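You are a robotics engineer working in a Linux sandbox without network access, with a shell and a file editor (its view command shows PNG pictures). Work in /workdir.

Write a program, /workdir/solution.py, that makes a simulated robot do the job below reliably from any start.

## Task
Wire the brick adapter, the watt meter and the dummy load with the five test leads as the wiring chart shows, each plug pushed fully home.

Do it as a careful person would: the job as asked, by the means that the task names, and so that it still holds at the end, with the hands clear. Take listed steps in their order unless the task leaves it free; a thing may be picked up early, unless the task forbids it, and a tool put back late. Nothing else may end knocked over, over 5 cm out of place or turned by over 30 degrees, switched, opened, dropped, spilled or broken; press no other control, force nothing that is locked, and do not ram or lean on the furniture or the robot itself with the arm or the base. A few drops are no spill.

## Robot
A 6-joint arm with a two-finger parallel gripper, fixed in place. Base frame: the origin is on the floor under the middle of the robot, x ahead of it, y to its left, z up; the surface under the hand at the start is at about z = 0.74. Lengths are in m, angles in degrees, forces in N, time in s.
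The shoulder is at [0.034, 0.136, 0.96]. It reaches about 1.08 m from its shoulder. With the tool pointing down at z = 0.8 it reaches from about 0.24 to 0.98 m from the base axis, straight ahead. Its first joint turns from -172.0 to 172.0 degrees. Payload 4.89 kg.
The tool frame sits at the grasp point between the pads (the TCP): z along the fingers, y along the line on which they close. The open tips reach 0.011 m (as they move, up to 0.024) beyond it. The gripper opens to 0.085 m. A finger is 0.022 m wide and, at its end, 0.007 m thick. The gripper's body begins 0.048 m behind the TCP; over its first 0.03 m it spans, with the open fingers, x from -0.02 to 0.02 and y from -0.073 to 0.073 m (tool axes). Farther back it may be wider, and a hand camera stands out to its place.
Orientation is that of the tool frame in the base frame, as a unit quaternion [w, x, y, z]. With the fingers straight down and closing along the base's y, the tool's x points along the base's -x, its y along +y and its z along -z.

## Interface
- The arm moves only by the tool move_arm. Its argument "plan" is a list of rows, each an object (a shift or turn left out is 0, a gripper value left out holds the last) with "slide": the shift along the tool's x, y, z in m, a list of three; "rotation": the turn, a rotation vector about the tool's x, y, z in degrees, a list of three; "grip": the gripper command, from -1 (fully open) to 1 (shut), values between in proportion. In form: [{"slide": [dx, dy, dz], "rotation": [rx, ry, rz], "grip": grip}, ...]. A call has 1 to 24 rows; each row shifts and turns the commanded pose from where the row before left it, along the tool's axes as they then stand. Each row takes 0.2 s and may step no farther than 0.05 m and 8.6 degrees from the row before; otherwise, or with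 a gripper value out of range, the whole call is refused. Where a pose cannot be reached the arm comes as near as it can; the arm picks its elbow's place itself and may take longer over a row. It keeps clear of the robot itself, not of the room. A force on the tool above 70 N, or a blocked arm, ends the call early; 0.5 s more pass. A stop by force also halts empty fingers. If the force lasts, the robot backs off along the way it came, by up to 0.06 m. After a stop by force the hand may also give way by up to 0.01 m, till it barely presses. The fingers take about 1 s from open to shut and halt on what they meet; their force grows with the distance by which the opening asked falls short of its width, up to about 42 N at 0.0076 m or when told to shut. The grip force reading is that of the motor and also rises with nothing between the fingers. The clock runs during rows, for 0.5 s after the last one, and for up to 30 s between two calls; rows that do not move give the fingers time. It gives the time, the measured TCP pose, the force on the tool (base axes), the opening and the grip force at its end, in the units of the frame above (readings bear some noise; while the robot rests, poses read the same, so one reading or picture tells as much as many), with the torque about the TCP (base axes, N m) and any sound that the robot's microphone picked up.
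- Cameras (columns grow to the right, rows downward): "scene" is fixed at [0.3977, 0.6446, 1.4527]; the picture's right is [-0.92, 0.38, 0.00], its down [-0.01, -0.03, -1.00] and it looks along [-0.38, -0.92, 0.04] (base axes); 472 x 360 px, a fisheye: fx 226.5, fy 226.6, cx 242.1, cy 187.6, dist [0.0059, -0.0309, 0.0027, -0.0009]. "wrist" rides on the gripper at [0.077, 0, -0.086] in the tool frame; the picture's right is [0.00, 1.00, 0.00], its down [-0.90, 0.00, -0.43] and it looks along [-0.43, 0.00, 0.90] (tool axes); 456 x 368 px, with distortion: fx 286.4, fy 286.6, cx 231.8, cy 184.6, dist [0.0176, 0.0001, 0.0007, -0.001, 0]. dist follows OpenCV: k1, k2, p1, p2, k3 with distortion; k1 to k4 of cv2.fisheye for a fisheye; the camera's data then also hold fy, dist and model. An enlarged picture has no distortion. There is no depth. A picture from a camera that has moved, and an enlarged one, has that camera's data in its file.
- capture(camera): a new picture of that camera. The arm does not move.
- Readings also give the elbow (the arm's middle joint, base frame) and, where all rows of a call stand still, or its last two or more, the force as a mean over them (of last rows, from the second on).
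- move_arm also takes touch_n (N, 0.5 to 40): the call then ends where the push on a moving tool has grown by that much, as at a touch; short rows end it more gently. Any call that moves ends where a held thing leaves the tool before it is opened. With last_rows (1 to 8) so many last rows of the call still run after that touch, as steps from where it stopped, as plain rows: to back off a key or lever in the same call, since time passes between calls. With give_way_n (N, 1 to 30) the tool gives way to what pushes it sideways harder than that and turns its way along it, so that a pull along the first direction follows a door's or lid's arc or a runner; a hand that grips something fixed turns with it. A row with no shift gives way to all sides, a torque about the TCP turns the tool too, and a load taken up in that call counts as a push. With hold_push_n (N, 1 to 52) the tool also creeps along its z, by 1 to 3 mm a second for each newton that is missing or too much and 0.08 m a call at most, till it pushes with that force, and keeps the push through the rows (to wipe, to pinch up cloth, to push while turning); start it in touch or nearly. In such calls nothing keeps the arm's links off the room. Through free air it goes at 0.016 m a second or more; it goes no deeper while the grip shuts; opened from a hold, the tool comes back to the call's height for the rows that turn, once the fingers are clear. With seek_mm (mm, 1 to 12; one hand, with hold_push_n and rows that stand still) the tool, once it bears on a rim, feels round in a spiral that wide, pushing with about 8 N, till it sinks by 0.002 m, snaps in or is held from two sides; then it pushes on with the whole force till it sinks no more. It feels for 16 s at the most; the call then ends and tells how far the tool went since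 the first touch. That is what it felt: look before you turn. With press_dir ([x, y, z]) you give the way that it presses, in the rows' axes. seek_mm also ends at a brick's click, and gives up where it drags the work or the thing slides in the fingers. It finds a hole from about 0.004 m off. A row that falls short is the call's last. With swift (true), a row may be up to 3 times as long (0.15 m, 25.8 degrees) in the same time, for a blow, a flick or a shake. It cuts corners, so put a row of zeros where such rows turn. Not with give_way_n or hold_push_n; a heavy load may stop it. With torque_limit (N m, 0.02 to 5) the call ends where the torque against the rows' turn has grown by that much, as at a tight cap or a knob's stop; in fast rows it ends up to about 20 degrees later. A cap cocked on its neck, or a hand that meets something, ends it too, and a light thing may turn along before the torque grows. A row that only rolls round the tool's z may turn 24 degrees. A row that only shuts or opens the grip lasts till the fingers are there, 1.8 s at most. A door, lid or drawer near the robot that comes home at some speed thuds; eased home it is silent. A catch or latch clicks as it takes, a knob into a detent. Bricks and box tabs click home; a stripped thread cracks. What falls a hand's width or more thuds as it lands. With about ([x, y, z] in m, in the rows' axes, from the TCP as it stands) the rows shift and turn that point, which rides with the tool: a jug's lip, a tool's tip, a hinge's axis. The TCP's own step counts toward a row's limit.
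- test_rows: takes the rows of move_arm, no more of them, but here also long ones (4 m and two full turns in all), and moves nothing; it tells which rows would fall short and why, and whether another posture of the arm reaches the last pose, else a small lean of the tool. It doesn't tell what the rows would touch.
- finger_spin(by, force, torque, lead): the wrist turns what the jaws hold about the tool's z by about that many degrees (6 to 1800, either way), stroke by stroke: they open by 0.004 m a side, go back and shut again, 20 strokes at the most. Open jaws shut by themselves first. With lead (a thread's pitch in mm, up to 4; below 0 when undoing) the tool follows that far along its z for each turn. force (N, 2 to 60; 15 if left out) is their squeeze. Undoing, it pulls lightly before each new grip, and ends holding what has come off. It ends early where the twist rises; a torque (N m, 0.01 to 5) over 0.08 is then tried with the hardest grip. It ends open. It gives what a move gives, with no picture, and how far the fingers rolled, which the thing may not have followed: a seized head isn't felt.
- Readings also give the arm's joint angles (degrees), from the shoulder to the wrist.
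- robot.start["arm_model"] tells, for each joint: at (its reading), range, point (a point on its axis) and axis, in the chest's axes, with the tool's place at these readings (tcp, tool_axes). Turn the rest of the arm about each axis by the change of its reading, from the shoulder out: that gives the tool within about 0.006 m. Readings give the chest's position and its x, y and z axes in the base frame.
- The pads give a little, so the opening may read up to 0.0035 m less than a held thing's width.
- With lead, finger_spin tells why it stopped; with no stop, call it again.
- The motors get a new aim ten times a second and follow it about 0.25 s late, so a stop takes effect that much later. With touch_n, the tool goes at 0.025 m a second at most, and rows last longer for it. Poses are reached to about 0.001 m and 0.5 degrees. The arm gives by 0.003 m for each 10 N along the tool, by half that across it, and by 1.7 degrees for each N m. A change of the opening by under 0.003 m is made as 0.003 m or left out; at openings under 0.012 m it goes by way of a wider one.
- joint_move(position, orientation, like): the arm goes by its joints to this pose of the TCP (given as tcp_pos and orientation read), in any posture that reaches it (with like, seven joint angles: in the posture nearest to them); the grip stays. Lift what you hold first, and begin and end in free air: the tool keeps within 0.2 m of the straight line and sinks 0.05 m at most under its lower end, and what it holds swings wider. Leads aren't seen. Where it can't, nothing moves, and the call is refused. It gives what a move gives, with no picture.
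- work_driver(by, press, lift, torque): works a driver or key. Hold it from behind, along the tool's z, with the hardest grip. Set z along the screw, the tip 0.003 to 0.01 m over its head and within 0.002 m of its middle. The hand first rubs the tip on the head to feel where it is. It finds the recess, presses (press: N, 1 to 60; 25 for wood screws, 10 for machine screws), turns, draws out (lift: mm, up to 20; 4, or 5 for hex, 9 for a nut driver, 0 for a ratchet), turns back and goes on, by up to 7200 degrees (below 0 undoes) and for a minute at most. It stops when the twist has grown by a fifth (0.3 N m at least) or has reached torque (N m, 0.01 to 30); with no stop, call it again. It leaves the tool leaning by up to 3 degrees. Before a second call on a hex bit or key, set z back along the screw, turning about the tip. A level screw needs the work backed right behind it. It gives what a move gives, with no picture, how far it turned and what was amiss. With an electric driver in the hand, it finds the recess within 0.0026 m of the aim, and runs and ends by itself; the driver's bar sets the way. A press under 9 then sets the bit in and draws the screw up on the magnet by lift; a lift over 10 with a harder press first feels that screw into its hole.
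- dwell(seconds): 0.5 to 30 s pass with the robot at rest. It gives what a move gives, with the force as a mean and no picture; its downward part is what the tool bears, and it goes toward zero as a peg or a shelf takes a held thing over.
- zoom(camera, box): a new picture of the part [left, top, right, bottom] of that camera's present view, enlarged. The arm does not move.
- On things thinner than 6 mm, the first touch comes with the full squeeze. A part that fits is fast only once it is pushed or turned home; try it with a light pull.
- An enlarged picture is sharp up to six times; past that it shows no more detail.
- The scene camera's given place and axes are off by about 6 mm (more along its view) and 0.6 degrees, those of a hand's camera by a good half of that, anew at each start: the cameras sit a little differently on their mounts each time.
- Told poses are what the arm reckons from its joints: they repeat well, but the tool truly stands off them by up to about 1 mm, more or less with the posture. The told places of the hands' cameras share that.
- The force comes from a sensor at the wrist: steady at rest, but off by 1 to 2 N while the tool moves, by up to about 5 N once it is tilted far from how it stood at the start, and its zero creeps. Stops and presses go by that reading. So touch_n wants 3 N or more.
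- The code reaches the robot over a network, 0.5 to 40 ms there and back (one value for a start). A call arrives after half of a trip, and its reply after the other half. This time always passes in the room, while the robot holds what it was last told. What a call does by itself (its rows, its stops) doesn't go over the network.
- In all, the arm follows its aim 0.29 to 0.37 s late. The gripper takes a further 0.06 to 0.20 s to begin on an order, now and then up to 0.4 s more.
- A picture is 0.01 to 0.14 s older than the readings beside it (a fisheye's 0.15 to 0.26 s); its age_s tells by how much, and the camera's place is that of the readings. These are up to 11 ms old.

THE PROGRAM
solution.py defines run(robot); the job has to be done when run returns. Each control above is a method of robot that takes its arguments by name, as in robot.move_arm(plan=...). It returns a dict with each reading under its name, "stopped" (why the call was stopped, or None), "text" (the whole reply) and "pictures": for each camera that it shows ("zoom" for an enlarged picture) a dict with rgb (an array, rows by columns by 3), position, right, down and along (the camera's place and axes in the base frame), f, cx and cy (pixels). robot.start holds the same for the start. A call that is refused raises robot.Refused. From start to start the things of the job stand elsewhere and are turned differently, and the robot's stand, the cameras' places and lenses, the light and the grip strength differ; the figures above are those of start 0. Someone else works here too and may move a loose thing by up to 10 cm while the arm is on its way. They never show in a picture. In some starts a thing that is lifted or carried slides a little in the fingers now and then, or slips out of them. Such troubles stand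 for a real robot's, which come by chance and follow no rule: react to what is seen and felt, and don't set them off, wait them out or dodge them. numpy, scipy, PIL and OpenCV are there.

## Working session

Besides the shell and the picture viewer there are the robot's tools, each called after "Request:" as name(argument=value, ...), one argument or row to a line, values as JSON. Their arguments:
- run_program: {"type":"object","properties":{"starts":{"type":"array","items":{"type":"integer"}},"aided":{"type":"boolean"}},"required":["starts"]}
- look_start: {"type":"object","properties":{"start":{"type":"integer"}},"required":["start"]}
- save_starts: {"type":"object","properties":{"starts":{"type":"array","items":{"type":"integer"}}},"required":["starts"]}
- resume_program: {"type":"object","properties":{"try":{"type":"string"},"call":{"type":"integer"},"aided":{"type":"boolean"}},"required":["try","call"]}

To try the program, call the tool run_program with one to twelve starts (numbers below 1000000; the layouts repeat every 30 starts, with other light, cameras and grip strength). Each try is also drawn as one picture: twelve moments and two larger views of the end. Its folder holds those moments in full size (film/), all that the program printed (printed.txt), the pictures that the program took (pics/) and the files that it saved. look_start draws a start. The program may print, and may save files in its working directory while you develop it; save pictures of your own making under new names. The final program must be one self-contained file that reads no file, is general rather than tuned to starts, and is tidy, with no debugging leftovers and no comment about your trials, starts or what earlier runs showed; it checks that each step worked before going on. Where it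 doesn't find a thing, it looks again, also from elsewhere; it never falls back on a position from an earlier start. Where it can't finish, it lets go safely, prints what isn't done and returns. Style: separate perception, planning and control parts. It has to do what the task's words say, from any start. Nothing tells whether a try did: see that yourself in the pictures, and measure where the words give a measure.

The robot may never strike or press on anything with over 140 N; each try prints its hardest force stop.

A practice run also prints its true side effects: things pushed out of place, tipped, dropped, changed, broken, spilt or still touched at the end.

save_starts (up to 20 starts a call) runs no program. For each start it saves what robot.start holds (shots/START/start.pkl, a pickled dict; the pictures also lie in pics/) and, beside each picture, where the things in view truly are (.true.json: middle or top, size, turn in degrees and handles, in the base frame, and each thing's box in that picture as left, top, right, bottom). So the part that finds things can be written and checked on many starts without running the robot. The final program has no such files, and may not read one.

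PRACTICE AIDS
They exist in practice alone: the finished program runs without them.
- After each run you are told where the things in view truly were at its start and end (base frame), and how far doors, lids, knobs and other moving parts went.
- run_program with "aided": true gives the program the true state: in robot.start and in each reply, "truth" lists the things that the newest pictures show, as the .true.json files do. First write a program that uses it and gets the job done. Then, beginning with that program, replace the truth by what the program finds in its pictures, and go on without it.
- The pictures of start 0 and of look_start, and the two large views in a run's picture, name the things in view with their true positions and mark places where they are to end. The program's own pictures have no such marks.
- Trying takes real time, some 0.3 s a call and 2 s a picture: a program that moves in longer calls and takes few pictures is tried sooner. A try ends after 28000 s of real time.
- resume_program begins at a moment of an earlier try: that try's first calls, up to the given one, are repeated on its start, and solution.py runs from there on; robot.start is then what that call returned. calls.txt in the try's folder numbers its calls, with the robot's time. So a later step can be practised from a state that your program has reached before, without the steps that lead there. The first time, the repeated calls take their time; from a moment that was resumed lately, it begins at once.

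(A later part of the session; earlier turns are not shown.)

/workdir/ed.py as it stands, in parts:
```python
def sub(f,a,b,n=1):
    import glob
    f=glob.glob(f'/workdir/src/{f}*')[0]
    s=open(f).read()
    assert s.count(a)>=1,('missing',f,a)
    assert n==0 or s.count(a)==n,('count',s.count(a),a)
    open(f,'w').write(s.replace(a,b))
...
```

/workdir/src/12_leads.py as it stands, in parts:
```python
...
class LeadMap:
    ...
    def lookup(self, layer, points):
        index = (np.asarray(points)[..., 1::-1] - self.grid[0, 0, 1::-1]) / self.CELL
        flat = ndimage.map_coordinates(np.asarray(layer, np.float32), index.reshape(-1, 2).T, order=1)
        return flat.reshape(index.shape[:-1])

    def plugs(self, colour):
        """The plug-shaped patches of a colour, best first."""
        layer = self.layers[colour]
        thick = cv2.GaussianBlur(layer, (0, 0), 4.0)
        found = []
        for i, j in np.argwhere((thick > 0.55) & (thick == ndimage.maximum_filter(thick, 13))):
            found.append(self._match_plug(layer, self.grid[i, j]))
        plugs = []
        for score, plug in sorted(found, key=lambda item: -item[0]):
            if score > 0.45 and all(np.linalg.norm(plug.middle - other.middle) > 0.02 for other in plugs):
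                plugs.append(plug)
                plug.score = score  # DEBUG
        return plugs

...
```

```bash
cd /workdir && cat src/20_kin.py src/21_plan.py src/30_arm.py
```

```text
# ======================================================================================
# Planning
# ======================================================================================

@dataclass
class Pose:
    """A pose of the tool. Its camera side faces the azimuth; the fingers swing from straight
    down towards that side by the tilt, and the whole hand rolls about that heading by the lean."""
    position: np.ndarray
    azimuth: float
    tilt: float
    lean: float = 0.0

    @property
    def axes(self):
        return (turn(UP, self.azimuth) @ turn([1, 0, 0], self.lean) @ turn([0, 1, 0], -self.tilt)
                @ np.diag([1.0, -1.0, -1.0]))

    @property
    def angles(self):
        return np.array([self.azimuth, self.tilt, self.lean])

    def to_room(self, local):
        return self.position + np.asarray(local) @ self.axes.T

    def to_tool(self, points):
        return (np.asarray(points) - self.position) @ self.axes

    def shifted(self, by):
        return Pose(self.position + by, *self.angles)

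    def at_height(self, z):
        return self.shifted((z - self.position[2]) * UP)

    def towards(self, other, share):
        return Pose(self.position + share * (other.position - self.position),
                    *(self.angles + share * (other.angles - self.angles)))


def angles_of(axes):
    """The azimuth, tilt and lean of a tool frame."""
    azimuth, lean, tilt = Rotation.from_matrix(axes @ np.diag([1, -1, -1])).as_euler("ZXY", degrees=True)
    return azimuth, -tilt, lean


def pose_placing(local, place, azimuth, tilt, lean=0.0):
    """The pose that puts a point of the tool at a place."""
    pose = Pose(np.zeros(3), azimuth, tilt, lean)
    return pose.shifted(place - pose.to_room(local))


def pose_looking(target, distance, azimuth, tilt):
    """The pose that has a target straight ahead of the camera."""
    sight = Pose(np.zeros(3), azimuth, tilt - CAMERA_PITCH).axes[:, 2]
    return pose_placing(CAMERA_IN_TOOL, target - distance * sight, azimuth, tilt)


class Kinematics:
    """Tells which poses the arm reaches in its elbow-up working posture."""

    def __init__(self, start):
        model = start["arm_model"]
        self.rest = np.array(model["at"], float)
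        self.limits = np.array(model["range"], float)
        self.points, self.axes = np.array(model["point"], float), np.array(model["axis"], float)
        self.moving = np.linalg.norm(self.axes, axis=1) > 0.5
        self.tcp = np.array(model["tcp"], float)
        self.chest, self.chest_axes = np.array(start["chest position"]), np.array(start["chest axes"])
        self.tool = self.chest_axes @ Rotation.from_quat(start["orientation"], scalar_first=True).as_matrix()

    def _forward(self, joints):
        rotation, shift, lines = np.eye(3), np.zeros(3), []
        steps = Rotation.from_rotvec(np.radians(joints - self.rest)[:, None] * self.axes).as_matrix()
        for point, axis, step in zip(self.points, self.axes, steps):
            lines.append((rotation @ point + shift, rotation @ axis))
            shift = shift + rotation @ (point - step @ point)
            rotation = rotation @ step
        tcp = rotation @ self.tcp + shift
        points, axes = np.moveaxis(np.array(lines), 1, 0)
        return tcp, rotation @ self.tool, np.hstack([np.cross(axes, tcp - points), 0.3 * axes]).T

    def joints_for(self, pose):
        position, axes = self.chest_axes @ (pose.position - self.chest), self.chest_axes @ pose.axes
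        swing = azimuth_of(position) - 10
        joints = np.array([swing, 35, 0, 80, 115, 90, 180 + swing - pose.azimuth], float)
        for _ in range(25):
            tcp, tool, jacobian = self._forward(joints)
            error = np.r_[position - tcp, 0.3 * Rotation.from_matrix(axes @ tool.T).as_rotvec()]
            if np.linalg.norm(error) < 5e-4:
                return joints
            step = np.degrees(jacobian.T @ np.linalg.solve(jacobian @ jacobian.T + 1e-5 * np.eye(6), error))
            joints += step * min(1.0, 25 / np.abs(step).max())
        return None

    def reaches(self, *poses):
        spare = np.array([3, 3, 0, 14, 3, 3, 1.5])
        for pose in poses:
            joints = self.joints_for(pose)
            if joints is None:
                return False
            within = (joints >= self.limits[:, 0] + spare) & (joints <= self.limits[:, 1] - spare)
            if not within[self.moving].all():
                return False
        return True

    def drawn_in(self, pose):
        """The pose, brought towards the robot as far as it takes to reach it."""
        for _ in range(25):
            if self.reaches(pose):
                break
            pose = pose.shifted(-0.02 * unit(pose.position * [1, 1, 0]))
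        return pose


def tip_depth(opening):
    """How far the finger tips reach beyond the TCP."""
    return np.sqrt(0.0575 ** 2 - (opening / 2 - 0.0057) ** 2) - 0.0335


def hand_points(opening):
    """Points on the outside of the fingers, the gripper's body and the camera, in the tool frame."""
    w, tip = opening / 2, tip_depth(opening)
    profile = np.array([(0.011, w, tip), (0.011, w + 0.007, tip), (0.011, w + 0.012, tip - 0.012),
                        (0.011, w + 0.016, tip - 0.036), (0.014, w + 0.031, tip - 0.048),
                        (0.014, 0.067, -0.066), (0.02, 0.067, -0.078), (0.038, 0.04, -0.09),
                        (0.04, 0.04, -0.2)])
    steps = np.linspace(0, len(profile) - 1, 6 * len(profile))
    edge = np.column_stack([np.interp(steps, np.arange(len(profile)), column) for column in profile.T])
    shell = [edge * [sx, sy, 1] for sx in (-1, 0, 1) for sy in (-1, 1)]
    pads = list(itertools.product((-0.011, 0.011), (-w, w), tip - np.linspace(0, 0.05, 9)))
    camera = CAMERA_IN_TOOL + list(itertools.product((-0.02, 0.0, 0.028), (-0.02, 0.0, 0.02), (-0.035, -0.01, 0.01)))
    return np.vstack(shell + [pads, camera])


PICK_OPENING = 0.022
GRIP_ALONG = -0.0215
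PAD_CORNER = np.array([-0.011, 0.0, 0.024])
HANG_TILT, HANG_OFFSET, HANG_LENGTH = 20.0, 0.075, 0.29


@dataclass
class Bench:
    """What the robot knows of the work place."""
    boxes: dict
    table_z: float
    wiring: dict = None
    seated: dict = field(default_factory=dict)
    leads: LeadMap = None

    @property
    def middle(self):
        return np.mean([box.origin for box in self.boxes.values()], 0)

    @property
    def front(self):
        """The azimuth of the way from the row of instruments to the free part of the mat."""
        places = np.array([box.origin[:2] for box in self.boxes.values()])
        across = np.linalg.svd(places - places.mean(0))[2][1]
        facing = sum(heading(box.yaw + 90)[:2] for box in self.boxes.values())
        return azimuth_of(across * np.sign(across @ facing)) % 360

    def place(self, socket):
        return self.boxes[socket[0]].sockets()[socket[1]]

    def label(self, socket):
        return f"{self.boxes[socket[0]].model.labels[socket[1]]} of the {socket[0]}"

    def open_sockets(self, colour):
        return [socket for socket in self.wiring[colour] if socket not in self.seated]

    def anchor(self, colour):
        """Where a lead is plugged in already, if anywhere."""
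        return next((self.place(socket) for socket in self.wiring[colour] if socket in self.seated), None)

    def floor_under(self, point):
        tops = [box.origin[2] for box in self.boxes.values()
                if box.distance([*point[:2], self.table_z]) < 0 and point[2] > box.origin[2]]
        return max(tops + [self.table_z])

    def clearance(self, points, apart_from=None):
        """The least distance of points from the instruments, the seated plugs and the leaning chart."""
        gaps = [box.distance(points).min() for box in self.boxes.values()]
        for socket in self.seated:
            if socket != apart_from:
                offset = points - self.place(socket)
                offset[:, 2] -= np.clip(offset[:, 2], 0, TAIL_LENGTH - 0.004)
                gaps.append(np.linalg.norm(offset, axis=1).min() - BODY_RADIUS)
        behind, height = (self.middle - points) @ heading(self.front), points[:, 2] - self.table_z
        return min(gaps + [np.maximum(0.095 + 0.3 * height - behind, height - 0.28).min()])


@dataclass
class Grasp:
    pose: Pose
    opening: float
    on_floor: bool
    cost: float


def grasp_at(bench, plug, slant, roll, spare=0.0):
    """The hand's pose on a plug with its fingers at a slant to the plug's axis, as deep as the
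    floor allows; and how far the pads then reach past the axis."""
    over = turn(plug.axis, roll) @ unit(UP - plug.axis * plug.axis[2] + 1e-6 * heading(bench.front))
    sine, cosine = np.sin(np.radians(slant)), np.cos(np.radians(slant))
    x, z = sine * plug.axis + cosine * over, cosine * plug.axis - sine * over
    square = slant > 80
    pose = pose_placing(PAD_CORNER * [not square, 1, 1], plug.at(-0.015 if square else GRIP_ALONG) - 0.007 * over,
                        *angles_of(np.column_stack([x, np.cross(z, x), z])))
    lowest = pose.to_room(hand_points(PICK_OPENING))[:, 2].min()
    rise = max(0.0, bench.floor_under(plug.middle) + spare - lowest) / max(over[2], 0.05)
    return pose.shifted(rise * over), 0.007 - rise


def windings(pose, kinematics):
    """The ways of the wrist to a pose that the arm can take, and come down to from above."""
    poses = [Pose(pose.position, pose.azimuth % 360 + extra, pose.tilt, pose.lean) for extra in (0, 360)]
    return [p for p in poses if p.azimuth < 400 and kinematics.reaches(p, p.shifted(0.06 * UP))]


def hand_is_clear(bench, pose, floor):
    points = pose.to_room(hand_points(PICK_OPENING))
    points[:, 2] = np.maximum(points[:, 2], floor + 0.004)
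    return bench.clearance(points) > 0.003


def finger_room(bench, clutter, pose, floor):
    """How far the low parts of the open fingers, and what they sweep in shutting, keep from other leads."""
    reach = PICK_OPENING / 2 + 0.007
    points = pose.to_room(list(itertools.product(np.linspace(-0.011, 0.011, 9), np.linspace(-reach, reach, 15),
                                                 0.024 - np.arange(0, 0.016, 0.003))))
    points = points[points[:, 2] < floor + 0.007]
    return bench.leads.lookup(clutter, points).min() if len(points) else 0.05


def plan_grasp(bench, kinematics, clutter, plug):
    """A grasp that leaves the pin free and lets the wrist stand the plug upright; None if there is none."""
    floor, steep = bench.floor_under(plug.middle), plug.axis[2] < -0.3
    rolls = (0, 8, -8, 20, -20, 40, -40, 70, -70) if steep else (0, 7, -7)
    options = itertools.product((40, 46, 52), rolls, (0, 6, -6, 11, -11))
    for cost, slant, roll, skew in sorted((s - 40 + abs(r) + 2 * abs(k), s, r, k) for s, r, k in options):
        axis = turn(UP, skew) @ plug.axis
        pose, depth = grasp_at(bench, Plug(plug.at(GRIP_ALONG) - GRIP_ALONG * axis, axis), slant, roll)
        if depth < 0.0035 or abs(pose.lean) > 35 or not hand_is_clear(bench, pose, floor):
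            continue
        room = finger_room(bench, clutter, pose, floor)
        if room > 0.001:
            for wound in windings(pose, kinematics):
                return Grasp(wound, PICK_OPENING, depth < 0.007, cost + 2000 * max(0.0, 0.005 - room))
    return None


def plan_pinch(bench, kinematics, clutter, plug):
    """Any hold that is good enough to draw a plug away from what crowds it."""
    floor = bench.floor_under(plug.middle)
    for roll, slant, flip in itertools.product((0, 10, -10, 18, -18, 26, -26), (90, 65, 45, 115), (False, True)):
        pose, depth = grasp_at(bench, plug, slant, roll)
        if flip:
            pose = Pose(pose.position, pose.azimuth + 180, -pose.tilt, -pose.lean)
        if depth > -0.001 and hand_is_clear(bench, pose, floor):
            for wound in windings(pose, kinematics):
                crowded = finger_room(bench, clutter, pose, floor) < 0.001
                return Grasp(wound, PICK_OPENING, depth < 0.007, abs(roll) + 15 * crowded)
    return None


def lying_plug(bench, middle, azimuth):
    axis = heading(azimuth)
    return Plug(np.array([*middle[:2], bench.table_z + BODY_RADIUS]) + axis * BODY_LENGTH / 2, axis)


def spot_worth(bench, clutter, mat_depth, plug, wanted):
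    """How much room the hand has round a plug lying at a spot, up to the room wanted."""
    pose, _ = grasp_at(bench, plug, 40, 0)
    room = np.array([bench.clearance(pose.to_room(hand_points(PICK_OPENING))),
                     bench.leads.lookup(mat_depth, plug.tip),
                     bench.leads.lookup(clutter, plug.at(GRIP_ALONG)) - 0.02])
    return np.minimum(room, wanted) @ [2, 2, 1] / 5


def plan_shift(bench, kinematics, clutter, colour, plug, grasp):
    """Where to set down a plug that is held in a pinch, so that it can be taken properly."""
    mat_depth, anchor = bench.leads.mat_depth(), bench.anchor(colour)
    if anchor is None:
        root, radii = plug.middle - 0.2 * unit(plug.axis * [1, 1, 0]), (0.21, 0.24, 0.28)
        azimuths = azimuth_of(plug.axis) + np.arange(-60, 61, 5)
    else:
        root, radii, azimuths = anchor, (0.22, 0.25), bench.front + np.arange(-70, 71, 5)
    spots = [lying_plug(bench, root + radius * heading(azimuth), azimuth) for radius in radii for azimuth in azimuths]
    spots = [spot for spot in spots if np.linalg.norm(spot.middle - plug.middle) > 0.02]
    spots.sort(key=lambda spot: 0.02 * np.linalg.norm(spot.middle - plug.middle)
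               - spot_worth(bench, clutter, mat_depth, spot, 0.025))
    for spot in spots:
        level = unit(plug.axis * [1, 1, 0])
        swing = turn(UP, azimuth_of(spot.axis) - azimuth_of(level)) @ turn(
            np.cross(level, UP), -np.degrees(np.arcsin(plug.axis[2])))
        azimuth, tilt, lean = angles_of(swing @ grasp.pose.axes)
        azimuth = grasp.pose.azimuth + wrap(azimuth - grasp.pose.azimuth)
        pose = pose_placing(grasp.pose.to_tool(plug.middle), spot.middle, azimuth, tilt, lean)
        if (kinematics.reaches(pose, pose.shifted(0.06 * UP)) and hand_is_clear(bench, pose, bench.table_z)
                and windings(grasp_at(bench, spot, 40, 0)[0], kinematics)):
            return pose
    return None


def upright_pose(held, place, azimuth):
    """The pose in which a held plug stands upright with its front face at a place."""
    return pose_placing(held.face, place, azimuth, -np.degrees(np.arctan2(held.axis[0], held.axis[2])))


def insertion_azimuths(bench, kinematics, held, socket):
    """The sides from which the hand can work at a socket, each with the room that it has there."""
    found = {}
    for azimuth in bench.boxes[socket[0]].yaw + 90 + np.arange(-60, 81, 10):
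        pose = upright_pose(held, bench.place(socket), azimuth)
        points = pose.to_room(hand_points(PICK_OPENING))
        points[:, 2] = np.maximum(points[:, 2], bench.place(socket)[2] + 0.01)
        room = bench.clearance(points, socket)
        if room > 0.001 and kinematics.reaches(pose, pose.shifted(0.07 * UP + 0.03 * heading(azimuth))):
            found[azimuth] = min(room, 0.006)
    return found


def plan_insertion(bench, kinematics, held, socket):
    """The side from which to work at a socket: the roomiest, and nearest the front."""
    sides = insertion_azimuths(bench, kinematics, held, socket)
    return max(sides, key=lambda azimuth: 5000 * sides[azimuth] - abs(azimuth - bench.front), default=None)


def plan_first_end(bench, kinematics, clutter, held, colour):
    """The socket for a lead's first plug, the side to work from, and the pose from which the
    hanging lead is let down so that its other plug comes to lie in the open."""
    mat_depth, options = bench.leads.mat_depth(), []
    for socket in bench.wiring[colour]:
        sides = insertion_azimuths(bench, kinematics, held, socket)
        other = next(bench.place(s) for s in bench.wiring[colour] if s != socket) - bench.place(socket)
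        for way in bench.front + np.arange(-60, 61, 5):
            spot = lying_plug(bench, bench.place(socket) + 0.21 * heading(way), way)
            worth = 1000 * spot_worth(bench, clutter, mat_depth, spot, 0.035) + 3 * unit(other) @ heading(way)
            options += [(worth + 1000 * room - 0.15 * abs(abs(azimuth - way) - 85), socket, azimuth, spot)
                        for azimuth, room in sides.items() if abs(azimuth - way) > 40]
    for _, socket, azimuth, spot in sorted(options, key=lambda option: -option[0]):
        over = spot.face + HANG_OFFSET * heading(azimuth) + (HANG_LENGTH + 0.03) * UP
        hang = pose_placing(held.face, over, azimuth, upright_pose(held, over, azimuth).tilt + HANG_TILT)
        if kinematics.reaches(hang) and windings(grasp_at(bench, spot, 40, 0)[0], kinematics):
            log("first end", socket, azimuth, spot.middle, azimuth_of(spot.axis), _)  # DEBUG
            return socket, azimuth, hang
    return None


def lead_order(bench):
    """The unfinished leads: a half-plugged one first, then short spans before those that arch over
    them, and far sockets before the near ones that the hand has to reach across."""
    def rank(colour):
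        a, b = (bench.place(socket) for socket in bench.wiring[colour])
        return len(bench.open_sockets(colour)), np.linalg.norm(a - b) - 0.5 * np.linalg.norm((a + b)[:2] / 2)

    return sorted((colour for colour in bench.wiring if bench.open_sockets(colour)), key=rank)


# ======================================================================================
# Control
# ======================================================================================

class Setback(Exception):
    """A step did not work; the job looks again and tries anew."""


class Arm:
    """Straight moves, the gripper and the hand camera."""

    def __init__(self, robot):
        self.robot = robot
        self.reading = robot.start
        self.aim = self.pose
        self.lens = robot.capture(camera="wrist")["pictures"]["wrist"]
        self.mount = np.zeros(7)

    @property
    def pose(self):
        azimuth, tilt, lean = angles_of(Rotation.from_quat(self.reading["orientation"], scalar_first=True).as_matrix())
        joints = self.reading["joint angles"]
        wound = 180 + joints[0] - joints[6]
        return Pose(np.array(self.reading["tcp_pos"]), wound + wrap(azimuth - wound), tilt, lean)

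    @property
    def opening(self):
        return self.reading["opening"]

    @property
    def force(self):
        return np.array(self.reading["force"])

    def run_rows(self, rows, **options):
        """Runs rows; True if all of them ran."""
        for first in range(0, len(rows), 24):
            self.reading = self.robot.move_arm(plan=rows[first:first + 24], **options)
            if self.reading["stopped"] or "hold_push_n" in options:
                log("   stop:", self.reading["stopped"], self.reading["tcp_pos"], self.reading["force"])  # DEBUG
                self.aim = self.pose
                return not self.reading["stopped"]
        return True

    def move(self, *goals, step=0.04, opening=None, **options):
        """Goes through poses in straight lines; True if nothing stopped it."""
        rows, last = [], self.aim
        for goal in goals:
            start = last
            count = int(np.ceil(max(np.linalg.norm(goal.position - start.position) / step,
                                    np.linalg.norm(goal.angles - start.angles) / 7.0, 1)))
            for k in range(1, count + 1):
                pose = start.towards(goal, k / count)
                rotation = Rotation.from_matrix(last.axes.T @ pose.axes).as_rotvec(degrees=True)
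                rows.append({"slide": last.to_tool(pose.position).tolist(), "rotation": rotation.tolist()})
                last = pose
        if opening is not None:
            rows[0]["grip"] = 1 - 2 * opening / FULL_OPENING
        self.aim = last
        return self.run_rows(rows, **options)

    def travel(self, *goals, **options):
        if not self.move(*goals, **options):
            raise Setback(f"the arm was stopped on its way: {self.reading['stopped']}")

    def settle(self, seconds=0.5):
        """Rests in free air and takes the measured pose as the commanded one."""
        self.reading = self.robot.dwell(seconds=seconds)
        self.aim = self.pose

    def nudge(self, goal):
        """Goes to a pose close by, and makes up for what the arm falls short of it."""
        self.travel(goal, step=0.01)
        for _ in range(2):
            self.aim = self.pose
            if np.linalg.norm(goal.position - self.aim.position) < 0.0004:
                break
            self.travel(goal, goal)

    def grip(self, opening):
        self.run_rows([{"grip": 1 - 2 * opening / FULL_OPENING}])

    def zoom(self, middle=None, times=1.0):
        """A view of the part of the picture around a pixel."""
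        size = np.array(self.lens["rgb"].shape[1::-1], float)
        half = size / (2 * times)
        middle = size / 2 if middle is None else np.clip(middle, half, size - half)
        box = [int(round(edge)) for edge in (*(middle - half), *(middle + half))]
        return View(self.robot.zoom(camera="wrist", box=box)["pictures"]["zoom"], self.mount)

    def look_at(self, point, width):
        """A view centred on a point, about so wide there."""
        x, y, z = (self.pose.to_tool(point) - CAMERA_IN_TOOL) @ turn([0, 1, 0], -CAMERA_PITCH)
        local = (np.array([y, -x, z]) - self.mount[:3]) @ Rotation.from_rotvec(self.mount[3:6]).as_matrix()
        scale = self.lens["f"] / max(local[2], 0.01)
        times = np.clip(self.lens["rgb"].shape[1] / (scale * width), 1, 6)
        return self.zoom([self.lens["cx"], self.lens["cy"]] + scale * local[:2], times)

    def tiles(self):
        """Enlarged views that together cover the picture ahead of the fingers."""
        height, width = self.lens["rgb"].shape[:2]
        return [self.zoom((u * width, v * height), 2.5) for v in (0.2, 0.5) for u in (0.5, 0.2, 0.8)]
```

```bash
cd /workdir && cat src/40_job.py src/90_debug.py build.py ed.py dev.py mont.py
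```

```text
class Job:
    """The whole task: look round, then take and seat one plug after another, checking each step."""

    def __init__(self, robot):
        self.robot = robot
        self.arm = Arm(robot)
        self.kinematics = Kinematics(robot.start)
        self.bench = None
        self.gains = np.ones(3, np.float32)
        self.eye = None
        self.failures = collections.Counter()

    # ---- moving about ----

    def rise(self):
        """Takes the open hand up to where nothing stands in its way."""
        table_z = self.bench.table_z if self.bench else NOMINAL_TABLE_Z + 0.1
        pose = self.arm.aim
        if pose.position[2] < table_z + 0.22:
            self.arm.travel(*(self.kinematics.drawn_in(pose.at_height(z))
                              for z in np.linspace(pose.position[2], table_z + 0.27, 4)[1:]))

    def fly(self, goal, step=0.04, opening=None):
        """Goes to a pose through free air, by a way that stays within reach."""
        start = self.arm.aim
        way = [start.towards(goal, share) for share in np.linspace(0, 1, 7)[1:]]
        way = [goal] if self.kinematics.reaches(*way) else [self.kinematics.drawn_in(pose) for pose in way]
        self.arm.travel(*way, step=step, opening=opening)

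    def view_from(self, pose):
        self.fly(pose, opening=FULL_OPENING)
        self.arm.settle()

    # ---- looking ----

    def find_instruments(self):
        self.rise()
        targets = [(0.76, 0.05), (0.76, -0.1), (0.72, 0.22), (0.55, 0.05), (0.6, -0.25), (0.55, 0.35)]
        for target in targets:
            target = np.array([*target, NOMINAL_TABLE_Z + 0.05])
            for tilt in (22, 12):
                self.view_from(pose_looking(target, 0.46, 90, tilt))
                view = self.arm.zoom()
                self.gains = grey_balance(view)
                boxes = find_boxes(view, NOMINAL_TABLE_Z, self.gains)
                if len(boxes) == len(BOX_MODELS) and self.measure_instruments(Bench(boxes, NOMINAL_TABLE_Z)):
                    return
                if not boxes:
                    break
                target[1] = np.mean([box.origin[1] for box in boxes.values()]) - 0.02
        raise Setback("the three instruments were not found")

    def measure_instruments(self, bench):
        """Sights the sockets from several sides, which also shows how the camera sits on the hand."""
        sightings, along = [], heading(bench.front - 90)
        for distance, azimuth, tilt, offset in ((0.46, 0, 14, 0.0), (0.32, 60, 0, 0.1), (0.32, 110, 35, -0.1),
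                                                (0.33, 0, -15, -0.1)):
            self.view_from(pose_looking(bench.middle + offset * along, distance, bench.front + azimuth, tilt))
            for name, box in bench.boxes.items():
                view = self.arm.look_at(box.origin, 0.2)
                for number, place in enumerate(box.sockets()):
                    middle = fit_disc(view, place, self.gains, 0.012) if view.past_fingers(place, 25) else None
                    if middle is not None:
                        sightings.append((view, name, number, view.project(middle)))
        if len(sightings) < 24:
            return False
        mount, boxes, table_z, misfit = calibrate(sightings, bench.boxes)
        log("calibrated", mount * 1000, table_z, misfit * 1000, len(sightings))  # DEBUG
        if misfit > 0.0006:
            return False
        self.arm.mount, self.bench = mount, Bench(boxes, table_z)
        for name, box in boxes.items():
            view = next(view for view, seen, _, _ in sightings if seen == name)
            box.panel = panel_image(View(view.picture, mount), box)
        return True

    def study_chart(self):
        bench = self.bench
        chart = bench.middle - 0.17 * heading(bench.front) + 0.1 * UP
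        for offset, swing, tilt in ((0, 0, -40), (-0.1, 0, -45), (0.1, 0, -35), (0, 10, -45), (0, -10, -30)):
            self.view_from(pose_looking(chart + offset * heading(bench.front - 90), 0.48, bench.front + swing, tilt))
            views = self.arm.tiles()
            bench.wiring = read_chart(views, self.gains)
            log("chart", read_chart.votes, bench.wiring); keep("chart", V=views, g=self.gains)  # DEBUG
            if bench.wiring:
                return
        raise Setback("the wiring chart could not be read")

    def survey(self, attempt):
        """Maps the leads from above, from another place after each attempt that came to nothing."""
        bench = self.bench
        along, ahead, tilt = ((0, 0.02, 14), (0.1, 0.05, 0), (-0.12, 0.05, 0), (0, -0.08, 18), (0, 0.14, 20))[attempt % 5]
        target = bench.middle + along * heading(bench.front - 90) + ahead * heading(bench.front)
        self.rise()
        self.view_from(pose_looking(target, 0.46, bench.front, tilt))
        view, tiles = self.arm.zoom(), self.arm.tiles()
        cv2.imwrite(f"o{SPY.n:04d}.jpg", view.picture["rgb"][:, :, ::-1]); scene("survey", target + [0, .06, 0], 75)  # DEBUG
        for name, box in bench.boxes.items():
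            moved, score = track_box(view, box)
            if moved is not box or score < .6: log("box", name, score, moved.origin - box.origin, moved.yaw - box.yaw)  # DEBUG
            if score > 0.5:
                bench.boxes[name] = moved
        keep("survey", v=view, T=tiles, B=bench.boxes, mount=self.arm.mount, g=self.gains, z=bench.table_z, seated=bench.seated, wiring=bench.wiring)  # DEBUG
        area = bench.middle + np.array([a * heading(bench.front - 90) + b * heading(bench.front)
                                        for a in (-0.42, 0.42) for b in (-0.14, 0.34)])
        bench.leads = LeadMap(tiles, area.min(0), area.max(0), bench.table_z + 0.005, bench.boxes.values(), self.gains)
        self.eye = view.origin

    def loose_plugs(self, colour):
        """The plugs of a colour on the map, apart from any that stands in a socket."""
        def is_seated(plug):
            sight = unit(self.eye - plug.middle)
            return any(np.linalg.norm(np.cross(self.bench.place(socket) + 0.015 * UP - plug.middle, sight)) < 0.016
                       for socket, seated in self.bench.seated.items() if seated == colour)

        plugs = [plug for plug in self.bench.leads.plugs(colour) if not is_seated(plug)]
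        log(colour, [(p.middle[:2].round(3).tolist(), round(azimuth_of(p.axis)), round(p.score, 2)) for p in plugs])  # DEBUG
        return plugs

    def choose_plug(self):
        """The colour and the plug to take next."""
        options = []
        for rank, colour in enumerate(lead_order(self.bench)):
            clutter, wanted = self.bench.leads.clutter(colour), len(self.bench.open_sockets(colour))
            for number, plug in enumerate(self.loose_plugs(colour)):
                lying = lying_plug(self.bench, plug.middle, azimuth_of(plug.axis))
                grasp = plan_grasp(self.bench, self.kinematics, clutter, lying)
                pinch = None if grasp else plan_pinch(self.bench, self.kinematics, clutter, lying)
                cost = grasp.cost + 0.03 * abs(grasp.pose.azimuth - 150) if grasp else 60 + (pinch.cost if pinch else 60)
                cost += 15 * rank + 100 * wanted + 150 * (number >= wanted) + 45 * self.failures[self.spot(colour, plug)]
                options.append((cost, colour, plug))
            if options and min(option[0] for option in options) < 215 + 15 * rank:
                break
        if not options:
            raise Setback("no loose plug is in sight")
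        return min(options, key=lambda option: option[0])[1:]

    @staticmethod
    def spot(colour, plug):
        return (colour, *np.round(plug.middle[:2] / 0.03))

    def locate_plug(self, colour, plug):
        """A plug's pose in space, from a look at it from either side."""
        side, views = np.cross(UP, plug.axis), []
        side *= np.sign(side @ (self.eye - plug.middle))
        azimuth = np.clip(self.bench.front + wrap(azimuth_of(plug.axis) - self.bench.front), 40, 150)
        for offset in (0.09, -0.09):
            eye = plug.middle + offset * side + 0.38 * UP
            poses = [pose_placing(CAMERA_IN_TOOL, eye, azimuth, tilt) for tilt in range(-20, 46, 5)]
            poses = [self.kinematics.drawn_in(pose) for pose in poses]
            pitches = [np.degrees(np.arctan2(*(pose.to_tool(plug.middle) - CAMERA_IN_TOOL)[::2])) for pose in poses]
            self.view_from(poses[np.argmin(np.abs(np.array(pitches) + CAMERA_PITCH - 6))])
            views.append(self.arm.look_at(plug.middle + 0.02 * unit(self.eye - plug.middle), 0.12))
        keep("stereo", V=views, c=colour, plug=plug, mount=self.arm.mount, g=self.gains, eye=self.eye)  # DEBUG
        plug, share = fit_plug(views, colour, plug, self.eye - plug.middle, self.gains)
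        log("located", colour, plug.middle, round(azimuth_of(plug.axis)), round(np.degrees(np.arcsin(plug.axis[2])), 1), round(share, 2), truth(colour, plug.at(-.013)))  # DEBUG
        if share < 0.45:
            raise Setback(f"the {colour} plug is not where it was seen")
        rim = BODY_RADIUS * np.linalg.norm(plug.axis[:2])
        gap = min(plug.tip[2] - 0.001, *(plug.at([-0.001, -0.028])[:, 2] - rim)) - self.bench.floor_under(plug.middle)
        if gap < 0.002:
            sight = sum(unit(view.origin - plug.middle) for view in views)
            plug = Plug(plug.face - gap * sight / sight[2], plug.axis)
        return plug

    def measure_held(self, colour, guess):
        """Where the plug sits in the hand now."""
        self.check_hold(colour)
        pose = self.arm.pose
        views = [self.arm.look_at(pose.to_room(guess.at(along)), width).in_frame(pose.position, pose.axes)
                 for along, width in ((-0.014, 0.085), (0.003, 0.042), (-0.032, 0.04))]
        held, share = fit_held_plug(views, guess)
        keep("hand", V=views, c=colour, held=guess, P=pose, mount=self.arm.mount, g=self.gains, truth=truth(colour, pose.to_room(guess.at(-.013))))  # DEBUG
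        log("held", (held.tip * 1000).round(2), np.degrees([np.arctan2(held.axis[0], held.axis[2]), held.axis[1]]).round(1), round(share, 2), truth(colour, pose.to_room(held.at(-.013))))  # DEBUG
        return held if share > 0.4 else guess

    def sight_socket(self, socket):
        """Where a socket is, as the camera sees it from the hand's present pose; None if it is not there."""
        place = self.bench.place(socket)
        seen = fit_disc(self.arm.look_at(place, 0.05), place, self.gains, 0.007)
        log("socket", None if seen is None else ((seen - place) * 1000).round(2))  # DEBUG
        return seen

    # ---- taking a plug ----

    def check_hold(self, colour):
        if not 0.0085 < self.arm.opening < 0.0128:
            raise Setback(f"the fingers do not hold the {colour} plug by its body")

    def take(self, colour, plug, grasp, slack):
        """Closes the fingers on a plug and tells where it should then be in the hand."""
        arm, pose = self.arm, grasp.pose
        above = self.kinematics.drawn_in(pose.shifted(0.16 * UP))
        self.fly(self.kinematics.drawn_in(above.at_height(self.bench.table_z + 0.25)), opening=grasp.opening)
        arm.travel(above, pose.shifted(0.06 * UP), pose.shifted(0.035 * UP), step=0.03)
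        view = arm.look_at(plug.middle, 0.1)
        layer = colour_layers(view, self.gains, np.linalg.norm(plug.middle - view.origin), [colour])[colour]
        if view.sample(layer, plug.at(np.linspace(-0.027, -0.003, 13))[None]).mean() < 0.5:
            keep("moved", v=view, c=colour, plug=plug, mount=arm.mount, g=self.gains)  # DEBUG
            raise Setback(f"the {colour} plug has been moved")
        arm.nudge(pose.shifted(0.016 * UP))
        if not arm.move(pose.shifted(0.003 * UP), step=0.004, touch_n=5) or not arm.move(
                pose.shifted(-0.0015 * grasp.on_floor * UP), step=0.001, touch_n=3):
            arm.travel(arm.aim.shifted(0.0004 * UP))
        log("down", pose.angles.round(), ((arm.pose.position - pose.position) * 1000).round(1))  # DEBUG
        if arm.pose.position[2] > pose.position[2] + slack:
            raise Setback(f"the fingers met something beside the {colour} plug")
        arm.grip(0.0)
        log("gripped", arm.opening, arm.reading["finger_force"])  # DEBUG
        pose = arm.pose
        return Plug(pose.to_tool(plug.face) * [1, 0, 1], unit(plug.axis @ pose.axes * [1, 0, 1]))

    def shift(self, colour, plug, clutter):
        """Lays a plug that cannot be taken properly where it can."""
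        arm, bench = self.arm, self.bench
        pinch = plan_pinch(bench, self.kinematics, clutter, plug)
        goal = pinch and plan_shift(bench, self.kinematics, clutter, colour, plug, pinch)
        if not goal:
            raise Setback(f"the hand cannot get at the {colour} plug")
        log("SHIFT", pinch.pose, goal)  # DEBUG
        self.take(colour, plug, pinch, 0.007)
        if arm.opening < 0.002:
            raise Setback(f"the fingers missed the {colour} plug")
        z = max(arm.aim.position[2], goal.position[2]) + 0.035
        arm.travel(arm.aim.at_height(z), goal.at_height(z), goal.shifted(0.015 * UP), step=0.015)
        arm.move(goal.shifted(0.001 * UP), step=0.003, touch_n=4)
        arm.grip(pinch.opening)

    # ---- seating a plug ----

    def carry(self, colour, held, clutter):
        """Brings a plug upright over its socket; gives the socket and the side that the hand is on."""
        arm, bench = self.arm, self.bench
        if bench.anchor(colour) is None:
            plan = plan_first_end(bench, self.kinematics, clutter, held, colour)
            if plan is None:
                raise Setback(f"no socket for the {colour} lead is within reach")
            socket, azimuth, hang = plan
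            start = arm.aim
            drawn = start.shifted(-0.12 * heading(start.azimuth)).at_height(bench.table_z + 0.3)
            arm.travel(start.shifted(0.06 * UP), self.kinematics.drawn_in(drawn), step=0.025)
            self.fly(self.kinematics.drawn_in(hang.shifted(0.05 * UP)), step=0.025)
            arm.travel(hang, step=0.015)
            arm.settle(1.0)
            scene("hang", hang.position - .2 * UP, 75)  # DEBUG
            way = [hang.shifted(-0.06 * UP)]
        else:
            socket, = bench.open_sockets(colour)
            azimuth = plan_insertion(bench, self.kinematics, held, socket)
            if azimuth is None:
                raise Setback(f"{bench.label(socket)} is out of reach")
            inward = unit((bench.anchor(colour) - arm.aim.position) * [1, 1, 0])
            way = [arm.aim.shifted(0.04 * UP), self.kinematics.drawn_in(arm.aim.shifted(0.1 * UP + 0.02 * inward))]
        home = upright_pose(held, bench.place(socket), azimuth)
        arm.travel(*way, step=0.02)
        self.fly(home.shifted(0.07 * UP + 0.03 * heading(azimuth)), step=0.02)
        arm.travel(home.shifted(0.055 * UP), step=0.015)
        arm.settle()
        scene("hover", home.position, 55)  # DEBUG
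        return socket, azimuth

    def enter(self, colour, held, socket, azimuth):
        """Sets the pin into the mouth of the socket; gives the plug in the hand, the socket's place
        and the force reading of the free hand."""
        arm = self.arm
        held, place = self.measure_held(colour, held), self.sight_socket(socket)
        if place is None:
            raise Setback(f"{self.bench.label(socket)} is not where it was seen")
        arm.travel(upright_pose(held, place + (PIN_LENGTH + 0.012) * UP, azimuth), step=0.01)
        for ahead in (0.0, 0.0012, -0.0012, 0.0024, -0.0024):
            arm.settle()
            free = arm.force
            held, seen = self.measure_held(colour, held), self.sight_socket(socket)
            place = place if seen is None else seen
            mouth = upright_pose(held, place + PIN_LENGTH * UP + ahead * heading(azimuth), azimuth)
            arm.nudge(mouth.shifted(0.003 * UP))
            log("aimed", ((arm.pose.position - mouth.position) * 1000).round(1))  # DEBUG
            arm.move(mouth.shifted(-0.0045 * UP), step=0.0006, touch_n=3)
            depth = mouth.position[2] - arm.pose.position[2]
            log("entered", ahead, ((arm.pose.position - mouth.position) * 1000).round(1), arm.force - free); keep("touch", v=arm.look_at(place, .03), S=place, P=arm.pose, held=held, mount=arm.mount, g=self.gains)  # DEBUG
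            if depth > 0.0018:
                return held, place, free
            arm.travel(mouth.shifted(0.005 * UP), step=0.003)
        raise Setback(f"the {colour} plug did not find the hole of {self.bench.label(socket)}")

    def bear(self, push, free, limit):
        """One step towards pushing straight down with a force, the arm's give allowed for."""
        wanted = self.arm.force - free - push * UP
        along = self.arm.aim.axes[:, 2]
        shift = 0.00015 * (wanted + along * (along @ wanted))
        if push:
            shift[:2] = 0.00012 * wanted[:2]
        self.arm.move(self.arm.aim.shifted(np.clip(shift, -limit, limit)), step=0.002)
        return (self.arm.force - free)[2]

    def push_home(self, free, lowest):
        """Pushes down till the plug sinks no more under a firm push, then eases off."""
        for _ in range(16):
            before = self.arm.pose.position[2]
            push = self.bear(38, free, 0.0025)
            height = self.arm.pose.position[2]
            log("  push", round((height - lowest) * 1000, 1), self.arm.force - free, self.arm.reading["text"].split("chest axes")[1].split("\n")[1:])  # DEBUG
            if (push > 30 and before - height < 0.0006) or height < lowest:
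                break
        for _ in range(6):
            if abs(self.bear(0, free, 0.004)) < 4:
                break
        log("  eased", self.arm.force - free)  # DEBUG

    def let_go(self, colour, socket):
        """Opens the fingers, backs away, and tells how far the plug stands above the panel."""
        arm = self.arm
        arm.grip(PICK_OPENING - 0.002)
        back = -arm.aim.axes[:, 2]
        arm.travel(arm.aim.shifted(0.035 * back), step=0.012)
        gap = self.inspect(colour, socket)
        arm.move(self.kinematics.drawn_in(arm.aim.shifted(0.07 * back)), step=0.02)
        return gap

    def inspect(self, colour, socket):
        place = self.bench.place(socket)
        view = self.arm.look_at(place + 0.018 * UP, 0.085)
        seen = fit_disc(view, place, self.gains)
        gap = seat_gap(view, place if seen is None else seen, colour, self.gains)
        log("GAP", colour, socket, gap, seen is not None, truth(colour, place + .013 * UP)); keep("seated", v=view, c=colour, S=place, mount=self.arm.mount, g=self.gains)  # DEBUG
        return gap

    def seat_next(self):
        colour, plug = self.choose_plug()
        self.failures[self.spot(colour, plug)] += 1
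        clutter = self.bench.leads.clutter(colour)
        plug = self.locate_plug(colour, plug)
        grasp = plan_grasp(self.bench, self.kinematics, clutter, plug)
        if grasp is None:
            self.shift(colour, plug, clutter)
            return
        held = self.take(colour, plug, grasp, 0.003)
        self.check_hold(colour)
        socket, azimuth = self.carry(colour, held, clutter)
        held, place, free = self.enter(colour, held, socket, azimuth)
        self.push_home(free, upright_pose(held, place, azimuth).position[2] - 0.004)
        self.bench.seated[socket] = colour
        self.let_go(colour, socket)

    def run(self):
        self.find_instruments()
        self.study_chart()
        setbacks = 0
        for _ in range(16):
            self.survey(setbacks)
            if not lead_order(self.bench):
                break
            try:
                self.seat_next()
                setbacks = 0
            except Setback as setback:
                log("SETBACK", setback)  # DEBUG
                setbacks += 1
                self.arm.grip(PICK_OPENING)


def run(robot):
    Job(robot).run()
import time as _time, pickle as _pickle
np.set_printoptions(precision=4, suppress=True, linewidth=200)
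class Spy:
    def __init__(s, r): s.r = r; s.start = r.start; s.Refused = r.Refused; s.n = 0; s.last = r.start; s.t = 0
    def __getattr__(s, k):
        f = getattr(s.r, k)
        def g(**kw):
            s.n += 1; s.last = f(**kw); s.t = s.last.get('t', s.t)
            for p in s.last.get('pictures', {}).values(): p['n'] = s.n
            return s.last
        return g
SPY = None
def log(*a):
    print(f"[{SPY.n} {SPY.t:.0f}s]", *[round(float(x), 4) if isinstance(x, (float, np.floating)) else x for x in a])
def keep(tag, **kw):
    def c(v):
        if isinstance(v, View): return v.picture
        if isinstance(v, (list, tuple)): return [c(x) for x in v]
        if isinstance(v, dict): return {k: c(x) for k, x in v.items()}
        if isinstance(v, Box): return dict(name=v.model.name, origin=v.origin, yaw=v.yaw)
        if hasattr(v, '__dataclass_fields__'): return c(dict(vars(v)))
        return v
    _pickle.dump(c(kw), open(f"k{SPY.n:04d}_{tag}.pkl", "wb"))
def truth(colour, near):
    T = [t for t in SPY.last.get('truth', []) if t['name'] == colour + ' banana plug']
    if T:
        t = min(T, key=lambda t: np.linalg.norm(t['centre'] - near)); return 'err', (np.array(t['centre']) - near).round(4), t['yaw'], t['tilt']
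def scene(tag, P, half=55):
    if not WATCH: return
    if not hasattr(SPY.r, '_sc'): SPY.r._sc = SPY.capture(camera='scene')['pictures']['scene']
    c = SPY.r._sc
    d = np.array([c['right'], c['down'], c['along']]) @ (np.array(P) - c['position'])
    r = np.hypot(d[0], d[1]); th = np.arctan2(r, d[2]); u, v = c['cx'] + c['f'] * th * d[0] / r, c['cy'] + c['f'] * th * d[1] / r
    try: z = SPY.zoom(camera='scene', box=[u - half, v - half * .76, u + half, v + half * .76])
    except Exception: return
    cv2.imwrite(f"s{SPY.n:04d}_{tag}.jpg", z['pictures']['zoom']['rgb'][:, :, ::-1])
_run = run
def run(robot):
    global SPY
    SPY = Spy(robot); t = _time.time()
    try: _run(SPY)
    finally: print(' ' * 1500); log('real', _time.time() - t, 'cpu', _time.process_time())
"""python3 build.py [final|watch|dev] [extra file replacing the 4x job files]"""
import glob,sys,re
mode=sys.argv[1] if len(sys.argv)>1 else 'dev'
fs=sorted(glob.glob('/workdir/src/[0-8]*.py'))+sys.argv[2:]
s=''.join(open(f).read() for f in fs)
if mode=='final':
    s=''.join(l for l in s.splitlines(True) if not l.rstrip().endswith('# DEBUG')).rstrip()+'\n'
else: s+=f"\nWATCH={mode=='watch'}\n"+open('/workdir/src/90_debug.py').read()
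compile(s,'solution.py','exec')
open('/workdir/solution.py','w').write(s)
def sub(f,a,b,n=1):
    import glob
    f=glob.glob(f'/workdir/src/{f}*')[0]
    s=open(f).read()
    assert s.count(a)>=1,('missing',f,a)
    assert n==0 or s.count(a)==n,('count',s.count(a),a)
    open(f,'w').write(s.replace(a,b))
def between(f,a,b,new):
    import glob
    f=glob.glob(f'/workdir/src/{f}*')[0]
    s=open(f).read();i=s.index(a);j=s.index(b,i+1) if b else len(s)
    open(f,'w').write(s[:i]+new+s[j:])
import glob,json,sys,time,pickle,os,re
import numpy as np,cv2
sys.path.insert(0,'/workdir')
from mont import mont
np.set_printoptions(precision=4,suppress=True,linewidth=170)
for _f in sorted(glob.glob('/workdir/src/[0-8]*.py')): exec(compile(open(_f).read(),_f,'exec'))
def load(f):
    d=json.load(open(f[:-4]+'.json'));d['rgb']=cv2.imread(f)[:,:,::-1].copy();return d
def zooms(run): return sorted(glob.glob(f'/workdir/runs/{run}/pics/*zoom.png'),key=lambda f:int(os.path.basename(f).split('_')[0]))
def K(run,tag): return [(os.path.basename(f)[1:5],pickle.load(open(f,'rb'))) for f in sorted(glob.glob(f'/workdir/runs/{run}/k*_{tag}.pkl'))]
def bgr(v): return np.ascontiguousarray(np.asarray(v.rgb if hasattr(v,'rgb') else v['rgb'])[:,:,::-1]).astype(np.uint8)
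def dots(im,px,col=(0,255,255)):
    for p in np.reshape(px,(-1,2)): cv2.circle(im,tuple(int(round(x*8)) for x in p),8,col,-1,cv2.LINE_AA,3)
    return im
def unbox(B): return {n:Box([m for m in BOX_MODELS if m.name==n][0],b['origin'],b['yaw']) for n,b in B.items()}
def unplug(d): return Plug(d['face'],d['axis'])
import sys,cv2,numpy as np
def mont(files,out,cols=3,scale=1.0,labels=None):
    ims=[]
    for k,f in enumerate(files):
        im=cv2.imread(f) if isinstance(f,str) else f
        if scale!=1: im=cv2.resize(im,None,fx=scale,fy=scale,interpolation=cv2.INTER_AREA if scale<1 else cv2.INTER_CUBIC)
        im=np.ascontiguousarray(im)
        lab=labels[k] if labels else (f.split('/')[-1][:-4] if isinstance(f,str) else '')
        cv2.putText(im,lab,(3,14),0,0.45,(0,255,255),1); ims.append(im)
    H=max(i.shape[0] for i in ims);W=max(i.shape[1] for i in ims)
    ims=[np.pad(i,((0,H-i.shape[0]),(0,W-i.shape[1]),(0,0))) for i in ims]
    cols=min(cols,len(ims))
    while len(ims)%cols: ims.append(ims[0]*0)
    cv2.imwrite(out,np.vstack([np.hstack(ims[k:k+cols]) for k in range(0,len(ims),cols)]))
if __name__=='__main__':
    mont(sys.argv[3:],'/workdir/v/a.png',int(sys.argv[1]),float(sys.argv[2]))
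```

```bash
cd /workdir && python3 - <<'E'
from ed import *
sub('12','if score > 0.45 and all(','if score > (0.8 if self.lookup(self.on_box, plug.middle) else 0.45) and all(')
sub('21','worth + 1000 * room - 0.15 * abs(abs(azimuth - way) - 85)','worth + 1000 * room - 0.15 * abs(abs(azimuth - way) - 85) - 0.05 * abs(azimuth - bench.front)')
E
python3 build.py watch
```

```text
(no output)
```

Request:
run_program(
  starts=[10],
  aided=true,
)

```text
start 10: the program ran to its end; ended at 1063 s after 1074 calls; force stops 1, the hardest at 79 N; side effects: tr green lead is still touched; picture: runs/009_start10/film.png
truly, at the start (base frame, m): red test lead middle [0.768, 0.26, 0.743]; red banana plug middle [0.955, 0.26, 0.746], turned 90.0 degrees; red banana plug middle [0.581, 0.26, 0.746], turned 90.0 degrees; black test lead middle [0.704, 0.187, 0.743]; black banana plug middle [0.891, 0.185, 0.746], turned 89.0 degrees; black banana plug middle [0.517, 0.19, 0.746], turned 89.0 degrees; orange test lead middle [0.877, 0.318, 0.743]; orange banana plug middle [1.063, 0.297, 0.746], turned 83.0 degrees; orange banana plug middle [0.692, 0.343, 0.746], turned 79.0 degrees; blue test lead middle [0.775, 0.208, 0.743]; blue banana plug middle [0.962, 0.213, 0.746], turned 91.0 degrees; blue banana plug middle [0.588, 0.204, 0.746], turned 91.0 degrees; green test lead middle [0.781, 0.336, 0.743]; green banana plug middle [0.966, 0.359, 0.746], turned 97.0 degrees; green banana plug middle [0.595, 0.312, 0.746], turned 97.0 degrees; dummy load middle [0.604, 0.077, 0.765], turned -179.0 degrees
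truly, at the end (base frame, m): red test lead middle [0.923, 0.069, 0.838]; black test lead middle [0.893, 0.079, 0.875]; orange test lead middle [0.686, 0.139, 0.812]; orange banana plug middle [0.569, 0.11, 0.803], turned -142.0 degrees; orange banana plug middle [0.726, 0.257, 0.746], turned -10.0 degrees; blue test lead middle [0.679, 0.137, 0.814]; blue banana plug middle [0.603, 0.111, 0.803], turned 53.0 degrees; green test lead middle [0.679, 0.074, 0.807]; green banana plug middle [0.638, 0.111, 0.803], turned 103.0 degrees; watt meter middle [0.766, 0.104, 0.764], turned 171.0 degrees; dummy load middle [0.604, 0.077, 0.765], turned -179.0 degrees; brick adapter middle [0.972, 0.101, 0.765], turned -176.0 degrees; wiring chart middle [0.747, -0.138, 0.873], turned -176.0 degrees
0.92)]
[1039 1029s] located orange [0.7263 0.2557 0.7457] 79 -2.3 0.76 ('err', array([-0.0006, -0.0007,  0.0004]), -10.0, 88)
[1046 1037s]    stop: stopped in row 3: the force on the tool changed by as much as was asked; the commanded pose now lies on the row's line, as far along as the tool got [0.7305, 0.2478, 0.7933] [-1.5, 0.6, -1.5]
[1047 1038s] down [79. 48.  7.] [ 4.9  9.9 29.3]
[1047 1038s] SETBACK the fingers met something beside the orange plug
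[1059 1044s] orange [([0.726, 0.255], 78, 0.89)]
[1065 1052s] located orange [0.7264 0.2559 0.746 ] 79 -2.3 0.74 ('err', array([-0.0008, -0.0008,  0.0001]), -10.0, 88)
[1072 1061s]    stop: stopped in row 3: the force on the tool changed by as much as was asked; the commanded pose now lies on the row's line, as far along as the tool got [0.7295, 0.249, 0.7951] [-2.8, 0.7, 0.8]
[1073 1062s] down [79. 48.  7.] [ 4.6  8.9 29.4]
[1073 1062s] SETBACK the fingers met something beside the orange plug
                                                                                                                                                                                                                                                                                                                                                                                                                                                                                                                                                                                                                                                                                                                                                                                                                                                                                                                                                                                                                                                                                                                                                                                                                                                                                                                                                                                                                                                                                                                                                            
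[1074 1063s] real 1382.9538 cpu 122.1002
```

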